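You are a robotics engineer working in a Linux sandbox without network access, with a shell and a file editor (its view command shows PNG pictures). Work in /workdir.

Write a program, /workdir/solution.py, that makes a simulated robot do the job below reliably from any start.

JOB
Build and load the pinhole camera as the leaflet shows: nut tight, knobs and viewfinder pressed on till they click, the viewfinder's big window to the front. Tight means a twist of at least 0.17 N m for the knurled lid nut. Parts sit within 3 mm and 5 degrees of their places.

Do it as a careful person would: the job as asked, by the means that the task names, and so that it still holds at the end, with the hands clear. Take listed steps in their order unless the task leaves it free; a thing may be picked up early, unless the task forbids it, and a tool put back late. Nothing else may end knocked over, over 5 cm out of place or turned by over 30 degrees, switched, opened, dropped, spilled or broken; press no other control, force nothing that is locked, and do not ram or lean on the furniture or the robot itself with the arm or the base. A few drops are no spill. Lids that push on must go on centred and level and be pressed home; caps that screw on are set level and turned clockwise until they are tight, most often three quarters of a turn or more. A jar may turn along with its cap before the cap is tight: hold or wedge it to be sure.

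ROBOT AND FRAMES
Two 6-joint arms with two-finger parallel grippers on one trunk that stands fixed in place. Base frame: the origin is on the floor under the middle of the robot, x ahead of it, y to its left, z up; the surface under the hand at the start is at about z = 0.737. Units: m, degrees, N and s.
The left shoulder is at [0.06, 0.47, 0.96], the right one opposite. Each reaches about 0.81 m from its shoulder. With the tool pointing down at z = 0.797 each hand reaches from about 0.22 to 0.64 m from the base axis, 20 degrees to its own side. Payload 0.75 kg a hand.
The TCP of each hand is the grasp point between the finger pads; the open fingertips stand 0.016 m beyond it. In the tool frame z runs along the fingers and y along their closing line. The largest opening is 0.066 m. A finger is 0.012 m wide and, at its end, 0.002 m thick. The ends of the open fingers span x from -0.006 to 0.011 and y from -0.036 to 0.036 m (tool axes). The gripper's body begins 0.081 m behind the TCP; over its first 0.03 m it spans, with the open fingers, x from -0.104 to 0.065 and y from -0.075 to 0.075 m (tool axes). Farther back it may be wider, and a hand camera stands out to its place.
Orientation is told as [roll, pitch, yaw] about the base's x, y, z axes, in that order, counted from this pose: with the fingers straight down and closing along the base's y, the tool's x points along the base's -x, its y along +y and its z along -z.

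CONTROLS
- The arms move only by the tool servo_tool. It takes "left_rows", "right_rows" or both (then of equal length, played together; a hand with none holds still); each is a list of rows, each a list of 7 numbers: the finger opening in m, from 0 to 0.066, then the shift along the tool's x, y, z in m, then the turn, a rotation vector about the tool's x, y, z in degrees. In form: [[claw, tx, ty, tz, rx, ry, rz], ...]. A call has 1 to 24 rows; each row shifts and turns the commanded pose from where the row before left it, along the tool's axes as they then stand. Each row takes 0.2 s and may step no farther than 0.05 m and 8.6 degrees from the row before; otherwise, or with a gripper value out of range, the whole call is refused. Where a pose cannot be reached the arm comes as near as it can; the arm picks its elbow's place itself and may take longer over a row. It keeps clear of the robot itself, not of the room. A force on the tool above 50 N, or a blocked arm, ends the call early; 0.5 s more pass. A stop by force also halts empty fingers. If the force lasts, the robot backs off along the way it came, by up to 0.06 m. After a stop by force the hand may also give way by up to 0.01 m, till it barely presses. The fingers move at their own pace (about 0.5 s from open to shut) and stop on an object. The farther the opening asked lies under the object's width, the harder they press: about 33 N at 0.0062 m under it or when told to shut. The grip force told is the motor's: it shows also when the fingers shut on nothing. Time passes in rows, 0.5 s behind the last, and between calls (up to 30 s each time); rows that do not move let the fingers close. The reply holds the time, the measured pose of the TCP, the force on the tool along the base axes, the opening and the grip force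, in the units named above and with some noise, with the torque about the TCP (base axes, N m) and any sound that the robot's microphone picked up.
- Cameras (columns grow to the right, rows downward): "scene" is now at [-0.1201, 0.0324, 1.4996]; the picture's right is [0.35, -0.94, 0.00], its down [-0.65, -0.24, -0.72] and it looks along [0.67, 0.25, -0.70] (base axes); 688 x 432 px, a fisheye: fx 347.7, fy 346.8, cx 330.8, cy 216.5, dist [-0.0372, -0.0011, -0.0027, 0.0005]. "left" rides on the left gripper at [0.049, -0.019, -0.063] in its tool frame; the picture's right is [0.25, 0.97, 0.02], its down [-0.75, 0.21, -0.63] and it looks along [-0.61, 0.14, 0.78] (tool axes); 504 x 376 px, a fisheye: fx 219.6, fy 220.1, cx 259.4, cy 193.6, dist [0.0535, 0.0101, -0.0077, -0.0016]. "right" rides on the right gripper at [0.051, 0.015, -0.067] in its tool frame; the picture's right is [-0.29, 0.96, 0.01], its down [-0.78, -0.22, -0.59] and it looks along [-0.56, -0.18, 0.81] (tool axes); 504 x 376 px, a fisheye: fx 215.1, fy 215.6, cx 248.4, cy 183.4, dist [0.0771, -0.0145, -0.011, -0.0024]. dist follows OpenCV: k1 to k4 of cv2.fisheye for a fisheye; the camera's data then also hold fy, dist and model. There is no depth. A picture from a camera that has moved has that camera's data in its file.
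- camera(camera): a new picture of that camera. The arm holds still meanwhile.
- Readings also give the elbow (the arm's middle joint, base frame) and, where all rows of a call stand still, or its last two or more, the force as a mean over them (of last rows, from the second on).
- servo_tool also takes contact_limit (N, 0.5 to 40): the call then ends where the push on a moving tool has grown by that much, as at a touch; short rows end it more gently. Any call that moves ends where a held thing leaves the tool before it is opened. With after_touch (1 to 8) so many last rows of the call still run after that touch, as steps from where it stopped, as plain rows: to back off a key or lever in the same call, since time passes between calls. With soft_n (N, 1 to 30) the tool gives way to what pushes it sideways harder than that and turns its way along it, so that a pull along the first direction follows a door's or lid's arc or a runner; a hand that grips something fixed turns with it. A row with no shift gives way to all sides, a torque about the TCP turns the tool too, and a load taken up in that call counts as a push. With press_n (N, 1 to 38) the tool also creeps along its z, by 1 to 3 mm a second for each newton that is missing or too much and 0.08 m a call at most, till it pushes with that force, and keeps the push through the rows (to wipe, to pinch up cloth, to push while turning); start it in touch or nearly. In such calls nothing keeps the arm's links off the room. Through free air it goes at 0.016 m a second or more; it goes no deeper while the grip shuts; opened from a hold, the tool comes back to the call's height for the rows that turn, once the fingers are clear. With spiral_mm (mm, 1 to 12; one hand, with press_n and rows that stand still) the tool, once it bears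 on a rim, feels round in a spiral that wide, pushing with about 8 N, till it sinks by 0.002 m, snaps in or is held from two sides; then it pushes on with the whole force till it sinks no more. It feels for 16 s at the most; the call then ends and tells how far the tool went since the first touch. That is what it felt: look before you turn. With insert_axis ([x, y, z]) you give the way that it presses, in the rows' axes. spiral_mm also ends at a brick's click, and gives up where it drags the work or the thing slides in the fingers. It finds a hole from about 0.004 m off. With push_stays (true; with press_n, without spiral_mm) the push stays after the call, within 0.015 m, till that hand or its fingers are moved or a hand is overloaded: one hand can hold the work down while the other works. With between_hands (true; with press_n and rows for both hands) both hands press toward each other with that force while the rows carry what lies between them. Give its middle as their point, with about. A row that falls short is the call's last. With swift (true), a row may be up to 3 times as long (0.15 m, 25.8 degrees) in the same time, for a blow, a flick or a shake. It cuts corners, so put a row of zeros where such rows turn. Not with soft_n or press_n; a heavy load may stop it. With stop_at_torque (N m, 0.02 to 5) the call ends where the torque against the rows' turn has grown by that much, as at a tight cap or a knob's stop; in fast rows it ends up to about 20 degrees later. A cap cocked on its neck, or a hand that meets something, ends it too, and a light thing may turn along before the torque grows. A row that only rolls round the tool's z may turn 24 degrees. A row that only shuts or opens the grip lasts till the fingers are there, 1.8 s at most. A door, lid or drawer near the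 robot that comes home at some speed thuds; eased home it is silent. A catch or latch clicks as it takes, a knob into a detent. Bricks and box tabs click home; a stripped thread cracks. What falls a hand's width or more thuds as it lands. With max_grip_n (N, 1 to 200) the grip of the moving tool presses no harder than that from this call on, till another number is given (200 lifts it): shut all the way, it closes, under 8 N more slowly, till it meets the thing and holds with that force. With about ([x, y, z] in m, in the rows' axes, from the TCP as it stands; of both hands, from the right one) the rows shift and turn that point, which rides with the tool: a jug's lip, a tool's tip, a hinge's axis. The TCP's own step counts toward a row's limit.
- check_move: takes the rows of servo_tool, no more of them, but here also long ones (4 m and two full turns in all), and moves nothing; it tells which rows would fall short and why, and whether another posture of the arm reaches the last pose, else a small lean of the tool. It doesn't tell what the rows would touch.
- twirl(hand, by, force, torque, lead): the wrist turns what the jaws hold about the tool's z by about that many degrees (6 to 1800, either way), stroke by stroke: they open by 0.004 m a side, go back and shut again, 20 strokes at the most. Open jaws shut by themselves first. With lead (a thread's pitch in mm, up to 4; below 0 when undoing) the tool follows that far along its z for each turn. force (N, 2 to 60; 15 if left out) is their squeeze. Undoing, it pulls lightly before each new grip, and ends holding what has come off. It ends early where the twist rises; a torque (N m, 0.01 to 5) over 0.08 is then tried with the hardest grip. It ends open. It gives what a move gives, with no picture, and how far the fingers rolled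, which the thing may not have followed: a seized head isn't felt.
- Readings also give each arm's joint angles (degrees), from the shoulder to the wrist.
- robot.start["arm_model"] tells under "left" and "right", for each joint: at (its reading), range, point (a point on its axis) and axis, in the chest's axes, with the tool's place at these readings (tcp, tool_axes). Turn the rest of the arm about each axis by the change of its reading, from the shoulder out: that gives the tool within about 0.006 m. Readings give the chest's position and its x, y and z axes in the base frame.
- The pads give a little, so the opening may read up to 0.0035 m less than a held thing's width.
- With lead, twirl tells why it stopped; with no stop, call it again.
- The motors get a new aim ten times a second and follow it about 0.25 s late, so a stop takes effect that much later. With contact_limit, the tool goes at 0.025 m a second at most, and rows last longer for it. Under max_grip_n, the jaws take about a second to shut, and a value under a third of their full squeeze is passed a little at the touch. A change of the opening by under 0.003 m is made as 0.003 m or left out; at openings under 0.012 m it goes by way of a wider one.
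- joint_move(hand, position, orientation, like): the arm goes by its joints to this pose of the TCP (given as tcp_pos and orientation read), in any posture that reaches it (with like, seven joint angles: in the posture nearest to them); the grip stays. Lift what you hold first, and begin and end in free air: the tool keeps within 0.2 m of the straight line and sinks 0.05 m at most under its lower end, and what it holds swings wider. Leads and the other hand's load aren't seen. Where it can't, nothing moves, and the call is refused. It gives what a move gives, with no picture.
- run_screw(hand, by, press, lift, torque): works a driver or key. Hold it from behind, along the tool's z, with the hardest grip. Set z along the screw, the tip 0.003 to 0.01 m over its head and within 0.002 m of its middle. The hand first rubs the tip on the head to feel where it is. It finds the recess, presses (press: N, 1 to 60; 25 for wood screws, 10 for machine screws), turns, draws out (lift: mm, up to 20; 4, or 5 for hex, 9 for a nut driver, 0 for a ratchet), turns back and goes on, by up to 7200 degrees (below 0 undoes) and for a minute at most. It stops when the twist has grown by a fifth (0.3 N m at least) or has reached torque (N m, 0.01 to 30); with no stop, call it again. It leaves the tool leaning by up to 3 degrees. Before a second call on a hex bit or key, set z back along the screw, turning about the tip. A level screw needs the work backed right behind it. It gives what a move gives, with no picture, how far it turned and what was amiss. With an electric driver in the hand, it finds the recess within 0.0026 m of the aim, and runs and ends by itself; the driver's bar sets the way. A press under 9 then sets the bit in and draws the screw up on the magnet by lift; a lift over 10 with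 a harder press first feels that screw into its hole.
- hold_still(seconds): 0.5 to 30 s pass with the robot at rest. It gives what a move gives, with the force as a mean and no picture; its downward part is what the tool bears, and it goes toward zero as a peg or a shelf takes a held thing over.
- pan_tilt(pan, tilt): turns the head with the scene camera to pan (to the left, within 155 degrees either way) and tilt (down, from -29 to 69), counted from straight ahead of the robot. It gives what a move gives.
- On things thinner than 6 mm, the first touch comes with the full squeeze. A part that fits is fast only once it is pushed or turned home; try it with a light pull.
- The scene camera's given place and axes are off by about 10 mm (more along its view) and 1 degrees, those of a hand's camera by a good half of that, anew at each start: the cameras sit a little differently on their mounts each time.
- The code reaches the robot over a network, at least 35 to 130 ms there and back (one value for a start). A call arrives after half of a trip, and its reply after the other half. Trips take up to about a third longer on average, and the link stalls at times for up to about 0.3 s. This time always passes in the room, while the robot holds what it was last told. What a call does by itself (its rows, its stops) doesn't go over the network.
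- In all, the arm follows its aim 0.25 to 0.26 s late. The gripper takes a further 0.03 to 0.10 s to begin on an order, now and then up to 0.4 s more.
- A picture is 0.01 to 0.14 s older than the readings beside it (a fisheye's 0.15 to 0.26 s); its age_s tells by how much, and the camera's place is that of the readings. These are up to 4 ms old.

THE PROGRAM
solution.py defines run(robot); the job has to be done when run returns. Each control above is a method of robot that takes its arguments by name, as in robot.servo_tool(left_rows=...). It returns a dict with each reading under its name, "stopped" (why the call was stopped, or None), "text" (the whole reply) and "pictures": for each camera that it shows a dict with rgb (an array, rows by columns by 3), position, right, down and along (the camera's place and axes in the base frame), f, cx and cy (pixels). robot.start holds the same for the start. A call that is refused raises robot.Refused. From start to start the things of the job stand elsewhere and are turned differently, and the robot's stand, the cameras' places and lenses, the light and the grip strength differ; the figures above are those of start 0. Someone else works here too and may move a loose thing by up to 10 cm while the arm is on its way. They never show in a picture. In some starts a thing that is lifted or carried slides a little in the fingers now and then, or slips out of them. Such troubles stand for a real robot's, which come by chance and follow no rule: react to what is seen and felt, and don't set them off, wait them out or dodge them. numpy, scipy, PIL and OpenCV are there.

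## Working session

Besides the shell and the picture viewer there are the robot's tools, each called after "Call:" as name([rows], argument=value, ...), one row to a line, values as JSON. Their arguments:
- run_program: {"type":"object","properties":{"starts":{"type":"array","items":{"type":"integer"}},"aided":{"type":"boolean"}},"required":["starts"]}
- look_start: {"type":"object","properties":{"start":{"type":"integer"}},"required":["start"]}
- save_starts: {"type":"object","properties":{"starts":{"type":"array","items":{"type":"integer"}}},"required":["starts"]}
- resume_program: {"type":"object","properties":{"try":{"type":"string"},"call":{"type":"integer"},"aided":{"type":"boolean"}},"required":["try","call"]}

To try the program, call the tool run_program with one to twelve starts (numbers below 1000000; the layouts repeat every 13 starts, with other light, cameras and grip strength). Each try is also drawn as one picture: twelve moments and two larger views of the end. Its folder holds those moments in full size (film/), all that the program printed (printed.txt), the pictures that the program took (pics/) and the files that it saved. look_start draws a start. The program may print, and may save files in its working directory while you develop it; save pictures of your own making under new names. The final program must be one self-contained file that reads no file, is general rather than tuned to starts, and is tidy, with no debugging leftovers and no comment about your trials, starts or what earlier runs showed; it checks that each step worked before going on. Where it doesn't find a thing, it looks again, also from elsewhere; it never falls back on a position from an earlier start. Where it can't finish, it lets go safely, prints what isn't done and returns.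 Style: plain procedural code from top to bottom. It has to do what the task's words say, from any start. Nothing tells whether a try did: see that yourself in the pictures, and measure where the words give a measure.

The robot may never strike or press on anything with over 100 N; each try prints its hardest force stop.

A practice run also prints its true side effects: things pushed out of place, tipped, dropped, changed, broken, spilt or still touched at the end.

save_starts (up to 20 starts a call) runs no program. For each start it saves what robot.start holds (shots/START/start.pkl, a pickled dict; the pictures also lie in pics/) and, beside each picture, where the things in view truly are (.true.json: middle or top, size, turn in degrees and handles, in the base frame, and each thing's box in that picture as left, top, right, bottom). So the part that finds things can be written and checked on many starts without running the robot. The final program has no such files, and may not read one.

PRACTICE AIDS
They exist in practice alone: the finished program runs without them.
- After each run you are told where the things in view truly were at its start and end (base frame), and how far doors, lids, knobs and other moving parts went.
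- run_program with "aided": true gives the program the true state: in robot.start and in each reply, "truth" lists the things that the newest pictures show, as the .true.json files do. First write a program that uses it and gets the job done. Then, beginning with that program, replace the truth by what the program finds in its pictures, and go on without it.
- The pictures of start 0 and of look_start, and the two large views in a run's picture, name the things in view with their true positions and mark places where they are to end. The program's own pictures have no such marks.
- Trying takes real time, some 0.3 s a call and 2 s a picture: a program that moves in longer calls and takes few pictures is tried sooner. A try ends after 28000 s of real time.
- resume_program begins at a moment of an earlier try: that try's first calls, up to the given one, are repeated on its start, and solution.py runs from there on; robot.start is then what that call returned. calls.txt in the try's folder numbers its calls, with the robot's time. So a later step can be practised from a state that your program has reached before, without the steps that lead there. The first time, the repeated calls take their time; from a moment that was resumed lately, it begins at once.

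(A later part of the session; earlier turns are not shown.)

```bash
cd /workdir && wc -l src/*.py dev/*.py && ls runs | tail -15 && ./s 032
```

```text
    79 src/a_geom.py
    97 src/b_shapes.py
   163 src/c_vision.py
   246 src/d_arm.py
   186 src/e_look.py
   245 src/f_space.py
   226 src/g_find.py
   256 src/gg_survey.py
   158 src/h_grasp.py
   297 src/i_handle.py
    66 src/ii_over.py
   233 src/j_seat.py
   209 src/k_fasten.py
   168 src/m_main.py
    11 dev/aimdrift.py
    99 dev/base0.py
     1 dev/blob.py
    15 dev/bodyq.py
     8 dev/calls.py
    38 dev/cover.py
    15 dev/crop.py
     8 dev/ed.py
    56 dev/exp_collect.py
    49 dev/exp_common.py
    37 dev/exp_m1.py
    29 dev/exp_m2.py
    26 dev/fallen.py
    22 dev/gt.py
   112 dev/harness.py
    11 dev/holders.py
     2 dev/inject.py
    16 dev/knobs.py
    12 dev/lands.py
    51 dev/leadtest.py
    24 dev/leadtest2.py
     9 dev/lies.py
    13 dev/lint.py
     4 dev/mkres.py
     9 dev/nut.py
    13 dev/parts.py
    15 dev/plot.py
    10 dev/pr.py
    13 dev/qs.py
    12 dev/rubs.py
    13 dev/show.py
    15 dev/slips.py
    15 dev/sv.py
    17 dev/t_bodyin.py
    22 dev/t_rec.py
     8 dev/t_steady.py
    16 dev/tile.py
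    14 dev/trk.py
    89 dev/v.py
    82 dev/w.py
    15 dev/x_lift.py
    13 dev/zv.py
  3688 total
031_start62
031_start63
031_start64
032_start54
032_start59
032_start60
032_start65
032_start66
032_start68
032_start69
032_start70
032_start71
032_start74
032_start75
032_start76
54: survey@88[WRONG shutter 7 mm 179 deg WRONG finder 4 mm 89 deg] move:second@88 move:to@110 fse MASK@213 fse PLATE@266 ffse SHUTTER@336 fse FILM@406 fse SPOOL@466 f move:lid@466 fse LID@546 f move:nut@546 fse NUT@618 //// TIGHT:T,z fs meeting:0.887@838 se KNOB@884 fse KNOB@937 ffff rake:finder@986 STRAINED:left@992 STRAINED:left@993 forget:finder@995 survey@1017 forget:finder@1019 survey@1041 fs e | 
59: survey@79[WRONG shutter 11 mm -179 deg WRONG finder 6 mm -179 deg] move:lid@79 forget:lid@84 survey@143[WRONG shutter 11 mm -179 deg WRONG finder 6 mm -179 deg WRONG lid 28 mm 0 deg] move:lid@143 STRAINED:right@151 move:to@160 177{'stopped in row 10 (right hand)': 'the arm was blocked; the commanded pose is n STRAINED:right@178 179{'stopped in row 14 (right hand)': 'the arm was blocked; the commanded pose is n STRAINED:right@180 181{'stopped in row 15 (right hand)': 'the arm was blocked; the commanded pose is n STRAINED:right@182 183FORCE STRAINED:right@184 185FORCE STRAINED:right@186 187FORCE STRAINED:right@188 189{'stopped in row 13 (right hand)': 'the arm was blocked; the commanded pose is n STRAINED:right@190 191{'stopped in row 13 (right hand)': 'the arm was blocked; the commanded pose is n STRAINED:right@192 move:to@225 forget:body@230 survey@253[WRONG shutter 11 mm -179 deg WRONG finder 6 mm -179 deg WRONG lid 23 mm 0 deg] move:to@253 fse MASK@366 fsee PLATE@454 fse SHUTTER@515 fse FILM@591 fse SPOOL@665 fs forget:body@777 survey@801[WRONG finder 6 mm -179 deg] s forget:body@844 survey@867[WRONG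 finder 6 mm -179 deg] s STRAINED:right@930 STRAINED:right@943 STRAINED:right@960 forget:body@980 survey@1006[WRONG finder 6 mm -179 deg] ssfs STRAINED:right@1108 | 
60: survey@85[WRONG shutter 5 mm 179 deg WRONG finder 1 mm -179 deg] move:to@85 fse MASK@202 fse PLATE@252 fse SHUTTER@345 fse FILM@397 fse SPOOL@460 fse LID@505 fse NUT@544 /////// TIGHT:T,z0.4 fs meeting:0.74@844 se KNOB@881 fse KNOB@926 forget:finder@931 survey@957[WRONG finder 2 mm 179 deg] fse FINDER@1019 END@1020 | The camera is built and loaded
65: survey@80[WRONG shutter 4 mm -178 deg WRONG finder 2 mm 178 deg] move:to@80 fse MASK@183 fse PLATE@236 fs STRAINED:left@267 STRAINED:left@278 STRAINED:left@289 e SHUTTER@356 fse FILM@403 fse SPOOL@465 f move:lid@465 fse LID@545 f move:nut@545 fse NUT@614 ///// TIGHT:T,z0.68 fs meeting:0.693@891 fs meeting:0.616@933 se KNOB@983 fs meeting:0.706@1005 se KNOB@1070 fse FINDER@1148 END@1149 | The camera is built and loaded
66: survey@78[WRONG shutter 8 mm -179 deg WRONG finder 2 mm -177 deg] move:to@78 fse MASK@197 fse PLATE@255 fse SHUTTER@311 fse FILM@371 fse SPOOL@428 fse LID@488 fse NUT@525 ///// TIGHT:T,z1.2 fse KNOB@831 fse KNOB@908 fse FINDER@978 END@979 | The camera is built and loaded
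68: survey@77[WRONG shutter 9 mm 179 deg WRONG finder 6 mm -178 deg] move:film@77 move:to@104 fse MASK@215 fse PLATE@263 fse SHUTTER@347 fse FILM@412 fse SPOOL@477 f forget:lid@481 survey@503[WRONG finder 6 mm -178 deg] fse LID@567 f move:nut@567 STRAINED:right@577 fse NUT@626 ///// TIGHT:T,z0.97 fs meeting:0.474@899 se KNOB@941 fse KNOB@987 fse FINDER@1036 END@1037 | The camera is built and loaded
69: survey@75 move:lid@75 move:spool@93 move:to@113 fse MASK@223 fse PLATE@279 fse SHUTTER@345 fse FILM@401 fse SPOOL@477 fse LID@519 f move:nut@519 fse NUT@579 ///// TIGHT:T,z0.64 fs meeting:0.704@876 se KNOB@922 fse KNOB@965 forget:finder@968 survey@987 fse FINDER@1042 END@1043 | The camera is built and loaded
70: survey@74[WRONG finder 2 mm 179 deg] move:to@74 fse MASK@198 fse PLATE@248 fse SHUTTER@304 fse FILM@362 fse SPOOL@424 fse LID@476 fse NUT@522 //// TIGHT:T,z0.62 fse KNOB@786 fse KNOB@829 fse FINDER@898 END@899 | The camera is built and loaded
71: survey@74[ WRONG shutter 5 mm -177 deg ] move:to@74 fse MASK@180 fse PLATE@230 fs STRAINED:left@280 STRAINED:left@292 STRAINED:left@307 e SHUTTER@378 fse FILM@433 fse SPOOL@509 f move:lid@509 fse LID@579 fse NUT@629 ///// TIGHT:T,z1.31 fse KNOB@950 fse KNOB@999 ffse FINDER@1084 END@1085 | The camera is built and loaded
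74: survey@75[WRONG shutter 8 mm -179 deg ] move:to@75 fse MASK@185 fse PLATE@235 fse SHUTTER@298 fse FILM@349 fse SPOOL@412 f move:lid@412 fse LID@479 fse NUT@524 //////// TIGHT:T,z0.43 fse KNOB@823 fse KNOB@872 fse FINDER@926 END@927 | The camera is built and loaded
75: survey@113[WRONG finder 6 mm 177 deg] move:to@113 fse MASK@222 fse PLATE@278 fse SHUTTER@356 fse FILM@459!![-1, 2, 0] y66 t0 fse SPOOL@518 fse LID@576 fse NUT@616 ///// TIGHT:T,z0.71 fse KNOB@905 fse KNOB@949 f move:finder@954 fse FINDER@1024 END@1025 | The camera is built and loaded
76: survey@84[WRONG shutter 4 mm -178 deg WRONG finder 2 mm -178 deg] move:film@84 move:film@107 move:to@129 fsee MASK@296 fse PLATE@376 fse SHUTTER@435 fse FILM@485 fse SPOOL@540 f move:lid@540 fse LID@607 f move:nut@607 fse NUT@678 ///// TIGHT:T,z0.86 fs meeting:0.715@916 se KNOB@980 fse KNOB@1049 forget:finder@1053 survey@1074[WRONG finder 2 mm -178 deg] fse FINDER@1119 END@1120 | The camera is built and loaded
```

```bash
cd /workdir && cat src/m_main.py src/i_handle.py
```

```text
# ---------------------------------------------------------------- the job

def choose_work_spot(job):
    """Where to build the camera: between the arms, and off the holders, which have to stay where they are."""
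    holders = np.vstack([np.zeros((1, 4))] + [part_skin(job, name, job["places"][name]) for name in NESTS if name in job["places"]])
    for x, y in sorted(np.mgrid[0:0.13:0.02, -0.1:0.11:0.02].reshape(2, -1).T, key=length):
        job["work_spot"] = shift(0.33 + x, y, job["table"]) @ turn(Z * -75 * DEG)
        if not at_work_spot(job, holders):
            break


def body_is_at(job, pose):
    off = gap(job["places"]["body"], pose)
    return length(off[:2]) < 0.02 and length(off[3:]) < 8 * DEG


def body_goals(job):
    """Where to take the body, best first: to the work spot, near it, or if it has fallen over, with its stud toward an arm."""
    body, spot = job["places"]["body"], job["work_spot"]
    goals = [shift(ahead * X) @ spun(spot, yaw * DEG) for ahead in (0, 0.06, 0.12) for yaw in (0, 45, -45, 180, 135, -135, 90, -90)]
    for hand in () if is_upright(job, "body") else HANDS:
        lying = spun(body, heading(SHOULDER[hand] - spot[:3, 3]) - heading(body[:, 2]))
        goals.append(shift((spot[:3, 3] - apply(lying, job["shapes"]["body"]["middle"])) * (1, 1, 0)) @ lying)
    return [goal for goal in goals if not body_is_at(job, goal) and not crowded(job, "body", goal)]


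def bring_body(job):
    """Clear the work spot and stand the body on it, turning it in stages if need be. Gives whether it is there."""
    empty = [hand for hand in HANDS if not job[hand]["holds"]]
    for attempt in range(16):
        for hand in empty:
            free_hand(job, hand)
        if "body" in missing(job) or attempt and len(missing(job)) > job["not_found"]:
            survey(job)
        if "body" not in job["places"]:
            continue
        choose_work_spot(job)
        in_the_way = [name for name, pose in job["places"].items() if name in SEATS and at_work_spot(job, part_skin(job, name, pose))]
        plans = [(name, plan) for name in in_the_way for plan in [plan_grasp(job, name)] if plan]
        note("bring body", in_the_way, gap(job["places"]["body"], job["work_spot"]) / UNITS)
        if plans:
            move_part(job, *plans[0], plans[0][1]["hand"])
        elif body_is_at(job, job["work_spot"]):
            return True
        else:
            move_body(job, body_goals(job))
    return False


def has_body(job):
    """Whether the body is where it is believed to be, or can be found and brought back."""
    return "body" in job["places"] or bring_body(job)


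def get_ready(job):
    """Calibrate on the body, find all parts and bring the body between the arms."""
    for hand in HANDS:
        park(job, hand)
    if not any(spot_body(job, pan) and study_body(job, FIRST_LOOKS) for pan in (0, 12, -12)):
        return False
    survey(job)
    return any(bring_body(job) and study_body(job, CLOSE_LOOKS) for _ in range(3)) and bring_body(job)


def is_upright(job, name):
    up = job["places"][name][2, 2]
    return (abs(up) if name == "nut" else up) > 0.9


def suits(job, hand, name):
    """Whether a part's seat lies about as near to one arm as to the other, or nearer."""
    seat = apply(job["places"]["body"], np.array(SEATS[name][0]) * job["scale"] * MM)
    return length(seat - SHOULDER[hand]) < length(seat - SHOULDER[OTHER[hand]]) + 0.03


def bring_nearer(job, name):
    """Stand a part where it is easier to take or to see, or rake it that way."""
    plan = not holder_of(job, name) and plan_grasp(job, name)
    if plan:
        fitter = plan["hand"] if is_upright(job, name) else OTHER[plan["hand"]]
        return move_part(job, name, plan, plan["hand"] if suits(job, fitter, name) else OTHER[plan["hand"]])
    if not holder_of(job, name) and distance_to(job["shapes"]["body"], job["places"]["body"], job["places"][name][None, :3, 3])[0] > 0:
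        rake(job, name)
    return forget(job, name)


def fetch(job, name):
    """Take the next step toward holding a part in a grip that suits its seat."""
    if name in job["either_way"]:
        check_way_round(job, name)
        return name in job["either_way"] and name in job["places"] and bring_nearer(job, name)
    plan = plan_grasp(job, name, lambda hand, grasp: seating_cost(job, hand, name, grasp))
    if not plan and (holder_of(job, name) or not is_upright(job, name)):
        takes = {hand: top_grasps(job, OTHER[hand], name) for hand in HANDS}
        plan = plan_grasp(job, name, lambda hand, grasp: 0 if plan_meeting(job, hand, name, grasp, takes[hand])[0] < np.inf else np.inf)
    note("fetch", name, plan and (plan["hand"], round(float(plan["cost"]), 2), round(lean_of(job["places"][name] @ plan["pose"]) / DEG)))
    return pick(job, name, plan) if plan else bring_nearer(job, name)


def assign_knobs(job):
    """The knobs are alike: give one that must be passed across, to turn it over, the seat on the taking hand's side."""
    if all(name in job["places"] for name in KNOBS):
        lying = [name for name in KNOBS if not is_upright(job, name)]
        if len(lying) == 1 and suits(job, nearest_first(job["places"][lying[0]][:3, 3])[0], lying[0]):
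            job["places"].update(zip(KNOBS, [job["places"][name] for name in KNOBS[::-1]]))


def seat_part(job, hand):
    """Bring the held part home, or to the other hand if this grip doesn't suit. Gives whether it is home."""
    name = job[hand]["holds"]
    _, seat, drop = best_seating(job, hand, name, grasp_of(job, hand), 5 * DEG)
    note("seat", name, hand, seat is not None, drop)
    if seat is None:
        if not hand_over(job, hand):
            free_hand(job, hand)
        return False
    if not enter(job, hand, seat):
        return False
    park(job, OTHER[hand])
    if name in DROPPED_IN:
        return drop_in(job, hand, seat, drop)
    return press_on(job, hand, seat) if name in PRESSED_ON else lay_on(job, hand, seat)


def fit_part(job, name):
    """Find a part, take it and fit it, going back a step where one fails. Gives whether it is fitted."""
    assign_knobs(job)
    for _ in range(16):
        if not has_body(job):
            break
        for hand in HANDS:
            if job[hand]["holds"] and not still_holds(job, hand):
                free_hand(job, hand)
        holding = [hand for hand in HANDS if job[hand]["holds"] == name]
        if not holding and name not in job["places"]:
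            survey(job)
        elif not holding:
            fetch(job, name)
        elif seat_part(job, holding[0]):
            job["fitted"].append(name)
            set_scale(job, job["scale"])
            update_place(job, [snap(job, holding[0])], "body")
            note("FITTED", name, rel_truth(job, name))
            return True
    return False


def run(robot):
    job = new_job(robot)
    to_do = [f"fit the {name}" for name in SEATS]
    to_do.insert(to_do.index("fit the nut") + 1, "tighten the nut")
    try:
        for name in SEATS if get_ready(job) else ():
            if not fit_part(job, name):
                break
            to_do.remove(f"fit the {name}")
            if name == "nut":
                if not any(has_body(job) and tighten_nut(job, attempt) for attempt in range(4)):
                    break
                to_do.remove("tighten the nut")
    except robot.Refused as refusal:
        print("The robot refused a move:", refusal)
    for hand in HANDS:
        free_hand(job, hand)
        lay_down(job, hand)
    for hand in HANDS * 2:
        park(job, hand)
    print("Not done: " + ", ".join(to_do) + "." if to_do else "The camera is built and loaded.")
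# ---------------------------------------------------------------- picking up and setting down

def freedom(pose, shifts, turns, about=(0, 0, 0), axes=np.eye(3)):
    """Steps (mm and degrees, along given axes) that a pose may take; the turns are about a point of its own frame."""
    lever = -pose[:3, :3] @ about
    steps = [np.append(axis * size * MM, 0 * X) for axis, size in zip(axes.T, shifts)]
    return np.array(steps + [np.append(np.cross(axis, lever), axis) * size * DEG for axis, size in zip(axes.T, turns)]).T


def surroundings(job, name):
    """All other things, as (shape, pose) pairs."""
    held = {job[hand]["holds"]: tool_pose(job, hand) @ job[hand]["held"] for hand in HANDS if job[hand]["holds"]}
    return [(job["shapes"][other], pose) for other, pose in {**job["places"], **held}.items() if other != name]


def refit(job, views, name, pose, steps, enough=0.7, tries=8):
    """The best fit of a thing's edges near a pose, from several starts if the first is poor."""
    best = None
    for guess in np.random.default_rng(1).normal(size=(tries, steps.shape[1])) * np.linspace(0, 1.5, tries)[:, None] ** 0.5:
        found = fit_edges(views, job["shapes"][name], moved(pose, steps @ guess), steps, surroundings(job, name), (10, 6, 3, 2), pose)
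        if best is None or found["share"] > best["share"] + 0.02:
            best = found
        if best["share"] > enough:
            break
    return best


def update_place(job, views, name, spread=4):
    """Fit a resting thing near its known place. Gives whether it is there. A part in a holder keeps the place of its nest."""
    pose, middle = job["places"][name], job["shapes"][name]["middle"]
    found = refit(job, views, name, pose, freedom(pose, (spread, spread, 1.5 * len(views)), (0.4, 0.4, spread)))
    note("  place", name, found["share"], found["count"], gap(pose, found["pose"])[:3] / MM, gap(pose, found["pose"])[3:] / DEG)
    if holder_of(job, name):
        return found["share"] > SEEN and length((apply(found["pose"], middle) - apply(pose, middle))[:2]) < 7 * MM
    if found["share"] > SEEN:
        job["places"][name] = found["pose"]
    return found["share"] > SEEN


def update_holder(job, views, holder):
    """Fit a holder near its known place, by its colour too, and move what stands in it along. Gives whether it was seen."""
    before, inside = job["places"][holder], [name for name in job["places"] if holder_of(job, name) == holder]
    fits = [fit_resting(job, views, holder, before @ shift(0.011 * way), 3) for way in (0 * X, X, -X, Y, -Y)]
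    job["places"][holder] = max(fits, key=merit)["pose"]
    seen = update_place(job, views, holder, 1.5)
    note("  holder moved", gap(before, job["places"][holder]) / UNITS)
    for name in inside:
        job["places"][name] = job["places"][holder] @ inv(before) @ job["places"][name]
    return seen


def update_held(job, views, hand):
    """Fit the pose of the held part in the fingers, and keep the fit if it is good."""
    arm, tool = job[hand], tool_pose(job, hand)
    pose = tool @ arm["held"]
    steps = freedom(pose, (2.5, 0.4, 1.5), (2.5, 3, 1), apply(inv(arm["held"]), PAD - 4 * MM * Z), tool[:3, :3])
    found = refit(job, views, arm["holds"], pose, steps, 0.6)
    note("  held", arm["holds"], found["share"], found["count"], gap(arm["held"], inv(tool) @ found["pose"])[:3] / MM, gap(arm["held"], inv(tool) @ found["pose"])[3:] / DEG)
    if found["share"] > 0.8 * SEEN:
        arm["held"] = inv(tool) @ found["pose"]
    return found["share"] > 0.8 * SEEN


def squeezed(held, grasp):
    """The pose in the tool that a part takes when the pads centre and square it."""
    pinch = apply(held, grasp["pinch"])
    closing = held[:3, :3] @ grasp["closing"]
    return shift(pinch * (1, 0, 1)) @ turn(np.cross(closing, Y)) @ shift(-pinch) @ held


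def close_on(job, hand, name, grasp, pose):
    """Shut the fingers on a part at a pose. Gives whether they hold it."""
    arm = job[hand]
    set_claw(job, hand, 0)
    pause(job, hand, 2)
    note("  closed", name, arm["width"] / MM, grasp["width"] / MM, gap(inv(grasp["pose"]), inv(tool_pose(job, hand)) @ pose)[:3] / MM)
    if abs(arm["width"] + 1.5 * MM - grasp["width"]) > 4 * MM:
        return False
    arm.update(holds=name, held=squeezed(inv(tool_pose(job, hand)) @ pose, grasp), taken_from=pose,
               held_width=grasp["width"], grip_width=arm["width"])
    job["places"].pop(name, None)
    return True


def still_holds(job, hand):
    arm = job[hand]
    return bool(arm["holds"]) and arm["width"] > max(0.2 * MM, min(0.5 * arm["grip_width"], arm["grip_width"] - 3 * MM))


def rise(job, hand, height, pace=0.01):
    """Lift the tool straight up, in a second move if the first falls short. Gives whether nothing held it back."""
    goal = shift(height * Z) @ tool_pose(job, hand)
    return height <= 0 or glide(job, hand, goal, pace) and ((goal - tool_pose(job, hand))[2, 3] < 6 * MM or glide(job, hand, goal, pace))


def look_round(job, hand, posture, spins=(80, 50), count=1):
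    """Go to a posture, taking some pictures with the hand turned aside and one there. None at all if the arm doesn't get there."""
    views = []
    for spin in () if posture is None else np.outer(spins, (1, -1) if posture[5] < 0 else (-1, 1)).ravel():
        turned = posture + np.eye(6)[5] * spin * DEG
        if len(views) < count and abs(turned[5]) < HIGHEST[5] and arm_clearance(job, hand, turned) > 8 * MM and travel(job, hand, turned):
            views.append(snap(job, hand))
    return views + [snap(job, hand)] if travel(job, hand, posture) else []


def come_down(job, hand, goal):
    """Lower the open fingers round a part, to a pose. Gives whether they got there."""
    glide(job, hand, shift(0.018 * Z) @ goal, 0.008)
    settle(job, hand, shift(0.018 * Z) @ goal, PAD, 1.2 * MM, 0, 3 * MM, 6)
    if length(landing(job, hand, shift(0.018 * Z) @ goal, PAD)[1][:2]) > 4 * MM:
        return False
    glide(job, hand, shift(2 * MM * Z) @ goal, 0.005)
    settle(job, hand, goal, PAD, 1.2 * MM, 0, 1.1 * MM, 10)
    height, miss, _ = landing(job, hand, goal, PAD)
    note("  down", height / MM, miss[:2] / MM)
    return abs(height) < 3 * MM and length(miss[:2]) < 3.5 * MM


def holder_came_along(job, hand, holder):
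    """Whether a holder hangs on the part that is being drawn out of it."""
    view, pose = snap(job, hand), job["places"][holder]
    nest = apply(inv(pose), job[hand]["taken_from"][:3, 3])
    step = (tool_pose(job, hand) @ job[hand]["held"] - job[hand]["taken_from"])[:3, 3]
    lifted = shift(step) @ pose
    resting = refit(job, [view], holder, pose, freedom(pose, (4, 4, 0.2), (0.1, 0.1, 4)))
    hanging = refit(job, [view], holder, lifted, freedom(lifted, (2, 2, 0.5), (5, 5, 3), nest), 0.75, 12)
    note("  came along", resting["share"], resting["count"], hanging["share"], (apply(hanging["pose"], nest) - apply(pose, nest))[2] / MM)
    return hanging["share"] > max(0.6, resting["share"] + 0.15) and (apply(hanging["pose"], nest) - apply(pose, nest))[2] > 0.6 * step[2]


def levelled(pose, point):
    """A pose that lies nearly flat, turned about a point of its own frame to lie quite flat."""
    tilt = np.cross(pose[:3, 1] * np.sign(pose[2, 1]), Z)
    return moved(pose @ shift(point), np.append(0 * X, tilt * (length(tilt) < 3.5 * DEG))) @ shift(-point)


def pick(job, name, plan):
    """Pick a part up as planned, checking its place from just above. Gives whether the hand holds it."""
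    hand, holder = plan["hand"], holder_of(job, name)
    make_way(job, hand)
    views = look_round(job, hand, angles_for(job, hand, shift(0.03 * Z) @ job["places"][name] @ plan["pose"]))
    if not views or holder and not update_holder(job, views, holder) or not update_place(job, views, name):
        forget(job, name)
        return False
    pose = levelled(job["places"][name], plan["pinch"]) if plan["by_touch"] else job["places"][name]
    goal = shift(tips_too_low(job, pose @ plan["pose"], plan["opening"]) * Z) @ pose @ plan["pose"]
    set_claw(job, hand, plan["opening"])
    if come_down(job, hand, goal) and (not plan["by_touch"] or sink(job, hand, 8 * MM)) and close_on(job, hand, name, plan, pose):
        rise(job, hand, 0.012 if name == "body" else 0.022, 0.004)
        if not (holder and still_holds(job, hand) and holder_came_along(job, hand, holder)):
            return still_holds(job, hand)
        glide(job, hand, goal, 0.004, free=False)
        job[hand]["holds"], job["places"][name] = None, pose
    set_claw(job, hand, plan["opening"])
    rise(job, hand, 0.03)
    set_claw(job, hand, OPEN)
    return False


def let_go(job, hand, height=0.035):
    """Open the fingers a little, higher up if something is in their way, then lift the hand clear and open it wide."""
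    arm = job[hand]
    for tries_left in (2, 1, 0):
        set_claw(job, hand, release_opening(arm["held_width"]))
        if arm["width"] > arm["grip_width"] + 3 * MM or not tries_left:
            break
        set_claw(job, hand, 0)
        sink(job, hand, -4 * MM)
    arm["holds"] = None
    rise(job, hand, height)
    set_claw(job, hand, OPEN)


def set_down(job, hand, pose):
    """Stand the held thing on the table at a pose."""
    arm = job[hand]
    name, goal = arm["holds"], pose @ inv(arm["held"])
    above = angles_for(job, hand, shift(0.012 * Z) @ goal, 5 * DEG)
    if not travel(job, hand, above) or not still_holds(job, hand):
        return False
    settle(job, hand, shift(0.008 * Z) @ goal, PAD, 2 * MM, 0, 2 * MM, 3)
    glide(job, hand, shift(-3 * MM * Z) @ goal, 0.003, free=False)
    job["places"][name] = shift(gap(goal, tool_pose(job, hand))[:3] * (1, 1, 0)) @ pose
    let_go(job, hand)
    return True


def free_spots(job, hand, name, pose, grasp, wanted):
    """Places on the table, nearest to a wanted one first, where a hand can stand a part that now rests at a pose."""
    upright = shift(*-pose[:2, 3], job["table"] - part_skin(job, name, pose)[:, 2].min()) @ pose
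    opening = release_opening(grasp["width"])
    room = min(0.008, hand_room(job, hand, pose @ grasp["pose"], opening, name) - 2 * MM)
    points = np.mgrid[0.27:0.62:0.03, -0.5:0.51:0.03].reshape(2, -1).T
    for x, y in points[np.argsort(np.linalg.norm(points - wanted, axis=1))]:
        spots = [shift(x, y, 0) @ turn(Z * yaw * DEG) @ upright for yaw in range(0, 360, 30)]
        costs = [posture_cost(job, hand, spot @ grasp["pose"], 0.03) for spot in spots]
        for cost, spot in sorted(zip(costs, spots), key=lambda option: option[0])[:3]:
            skin = part_skin(job, name, spot)
            if cost < np.inf and skin[:, 0].min() > 0.26 and not crowded(job, name, spot, 0.035) and not at_work_spot(job, skin):
                if hand_room(job, hand, spot @ grasp["pose"], opening, name) > room:
                    yield spot


def crowded(job, name, pose, room=0.015):
    """Whether a thing at a pose would lie too near, or on top of, another."""
    others = np.array([other[:3, 3] + 5 * MM * Z for key, other in job["places"].items() if key != name])
    return min(clearance(job, part_skin(job, name, pose), (name,)), distance_to(job["shapes"][name], pose, others).min()) < room


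def at_work_spot(job, points):
    """Whether points lie where the body is worked on."""
    return bool(np.all(np.abs(apply(inv(job["work_spot"]), points[:, :3])[:, :2]) < (0.115, 0.06), 1).any())


def put_aside(job, hand, toward):
    """Stand the held thing on a free place toward one arm, on the face it was resting on. Gives whether that worked."""
    arm = job[hand]
    spots = free_spots(job, hand, arm["holds"], arm["taken_from"], grasp_of(job, hand), (0.38, -0.2 * SIDE[toward]))
    return any(still_holds(job, hand) and set_down(job, hand, spot) for _, spot in zip(range(5), spots))


def free_hand(job, hand):
    """Empty a hand: put aside what it holds, or open it if that has slipped out."""
    if job[hand]["holds"] and not put_aside(job, hand, hand) and not still_holds(job, hand):
        note("LOST", job[hand]["holds"])
        job["last_seen"][job[hand]["holds"]], job[hand]["holds"] = tool_pose(job, hand)[:3, 3], None
        rise(job, hand, 0.02)
        set_claw(job, hand, OPEN)


def lay_down(job, hand):
    """As a last resort, lower what a hand holds straight down till it rests on something, and let it go."""
    if job[hand]["holds"]:
        for _ in range(40):
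            if not glide(job, hand, shift(-0.012 * Z) @ tool_pose(job, hand), 0.004):
                break
        relax(job, hand)
        let_go(job, hand)


def move_part(job, name, plan, toward):
    """Pick a part up and stand it within easy reach of one arm, off the work spot. Gives whether that worked."""
    note("move", name, plan["hand"], float(plan["cost"]), lean_of(job["places"][name] @ plan["pose"]) / DEG, toward)
    return pick(job, name, plan) and put_aside(job, plan["hand"], toward)


def rakings(job, name):
    """Ways to draw a part toward an arm, with the shut fingers on it if it is flat, else behind it: hand, tool pose and stroke."""
    skin = part_skin(job, name, job["places"][name])
    middle, top = apply(job["places"][name], job["shapes"][name]["middle"]), np.percentile(skin[:, 2], 75)
    flat, room = np.ptp(skin[:, 2]) < 0.016, min(4 * MM, clearance(job, skin, (name,)) - MM)
    for lean, side in sorted(np.mgrid[0:53:7.5, -90:91:30].reshape(2, -1).T, key=length):
        for hand, spin in [(hand, spin) for hand in nearest_first(middle) for spin in (0, 180, 90, -90)]:
            bearing = heading(middle - SHOULDER[hand]) + side * DEG
            away = turn(Z * bearing)[:3, 0]
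            over = shift(*middle[:2], top + (6 if flat else -8) * MM) @ tool_axes(bearing, lean * DEG, spin * DEG) @ shift(-PAD)
            tools = (shift(behind * away) @ over for behind in np.arange(0, 0.08, 0.005))
            tool = next((tool for tool in tools if hand_room(job, hand, tool, 0, None) > 2 * MM), None)
            path = [shift(-drawn * away) for drawn in (0, 0.03, 0.06, 0.09)]
            if tool is not None and apply(path[-1], middle)[0] > 0.3 and all(
                    posture_cost(job, hand, step @ tool, 0.04) < np.inf and hand_room(job, hand, step @ tool, 0, name) > MM
                    and clearance(job, carried(step, skin), (name,)) > room for step in path):
                yield hand, tool, -0.09 * away - 0.014 * flat * Z


def rake(job, name):
    """Draw a part that no hand can pinch some way toward an arm, if one reaches it."""
    for _, (hand, tool, stroke) in zip(range(3), rakings(job, name)):
        note("rake", name, hand, lean_of(tool) / DEG, stroke / MM)
        if make_way(job, hand) and travel(job, hand, angles_for(job, hand, shift(0.04 * Z) @ tool)):
            set_claw(job, hand, 0)
            if come_down(job, hand, tool) and sink(job, hand, MM - stroke[2]):
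                glide(job, hand, shift(stroke) @ tool, 0.005, free=False, start=shift(stroke[2] * Z) @ tool)
            rise(job, hand, 0.04)
            set_claw(job, hand, OPEN)
            break


def carrying_cost(job, hand, grasp, goal, bend):
    """How awkward it is to take the body to a goal in some grasp; inf if the elbow would be bent by less than about an angle."""
    start, end = (angles_for(job, hand, pose @ grasp["pose"]) for pose in (job["places"]["body"], goal))
    strong = end is not None and min(start[2], end[2] + 6 * DEG) > bend
    return posture_cost(job, hand, goal @ grasp["pose"], 0.03) if strong else np.inf


def move_body(job, goals):
    """Stand the body at the first of some poses that a hand can take it to. A stretched arm is weak, so it is the last choice."""
    for bend, goal in [(bend * DEG, goal) for bend in (58, 50, 0) for goal in goals]:
        plan = plan_grasp(job, "body", lambda hand, grasp: carrying_cost(job, hand, grasp, goal, bend))
        if plan:
            note("move to", goal[:2, 3] / MM, heading(goal[:, 0]) / DEG, bend / DEG, (plan["hand"], round(float(plan["cost"]), 2), round(lean_of(job["places"]["body"] @ plan["pose"]) / DEG)))
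            hand = plan["hand"]
            if pick(job, "body", plan):
                update_held(job, [snap(job, hand)], hand)
                if set_down(job, hand, goal) and not update_place(job, [snap(job, hand)], "body", 8):
                    forget(job, "body")
            break
```

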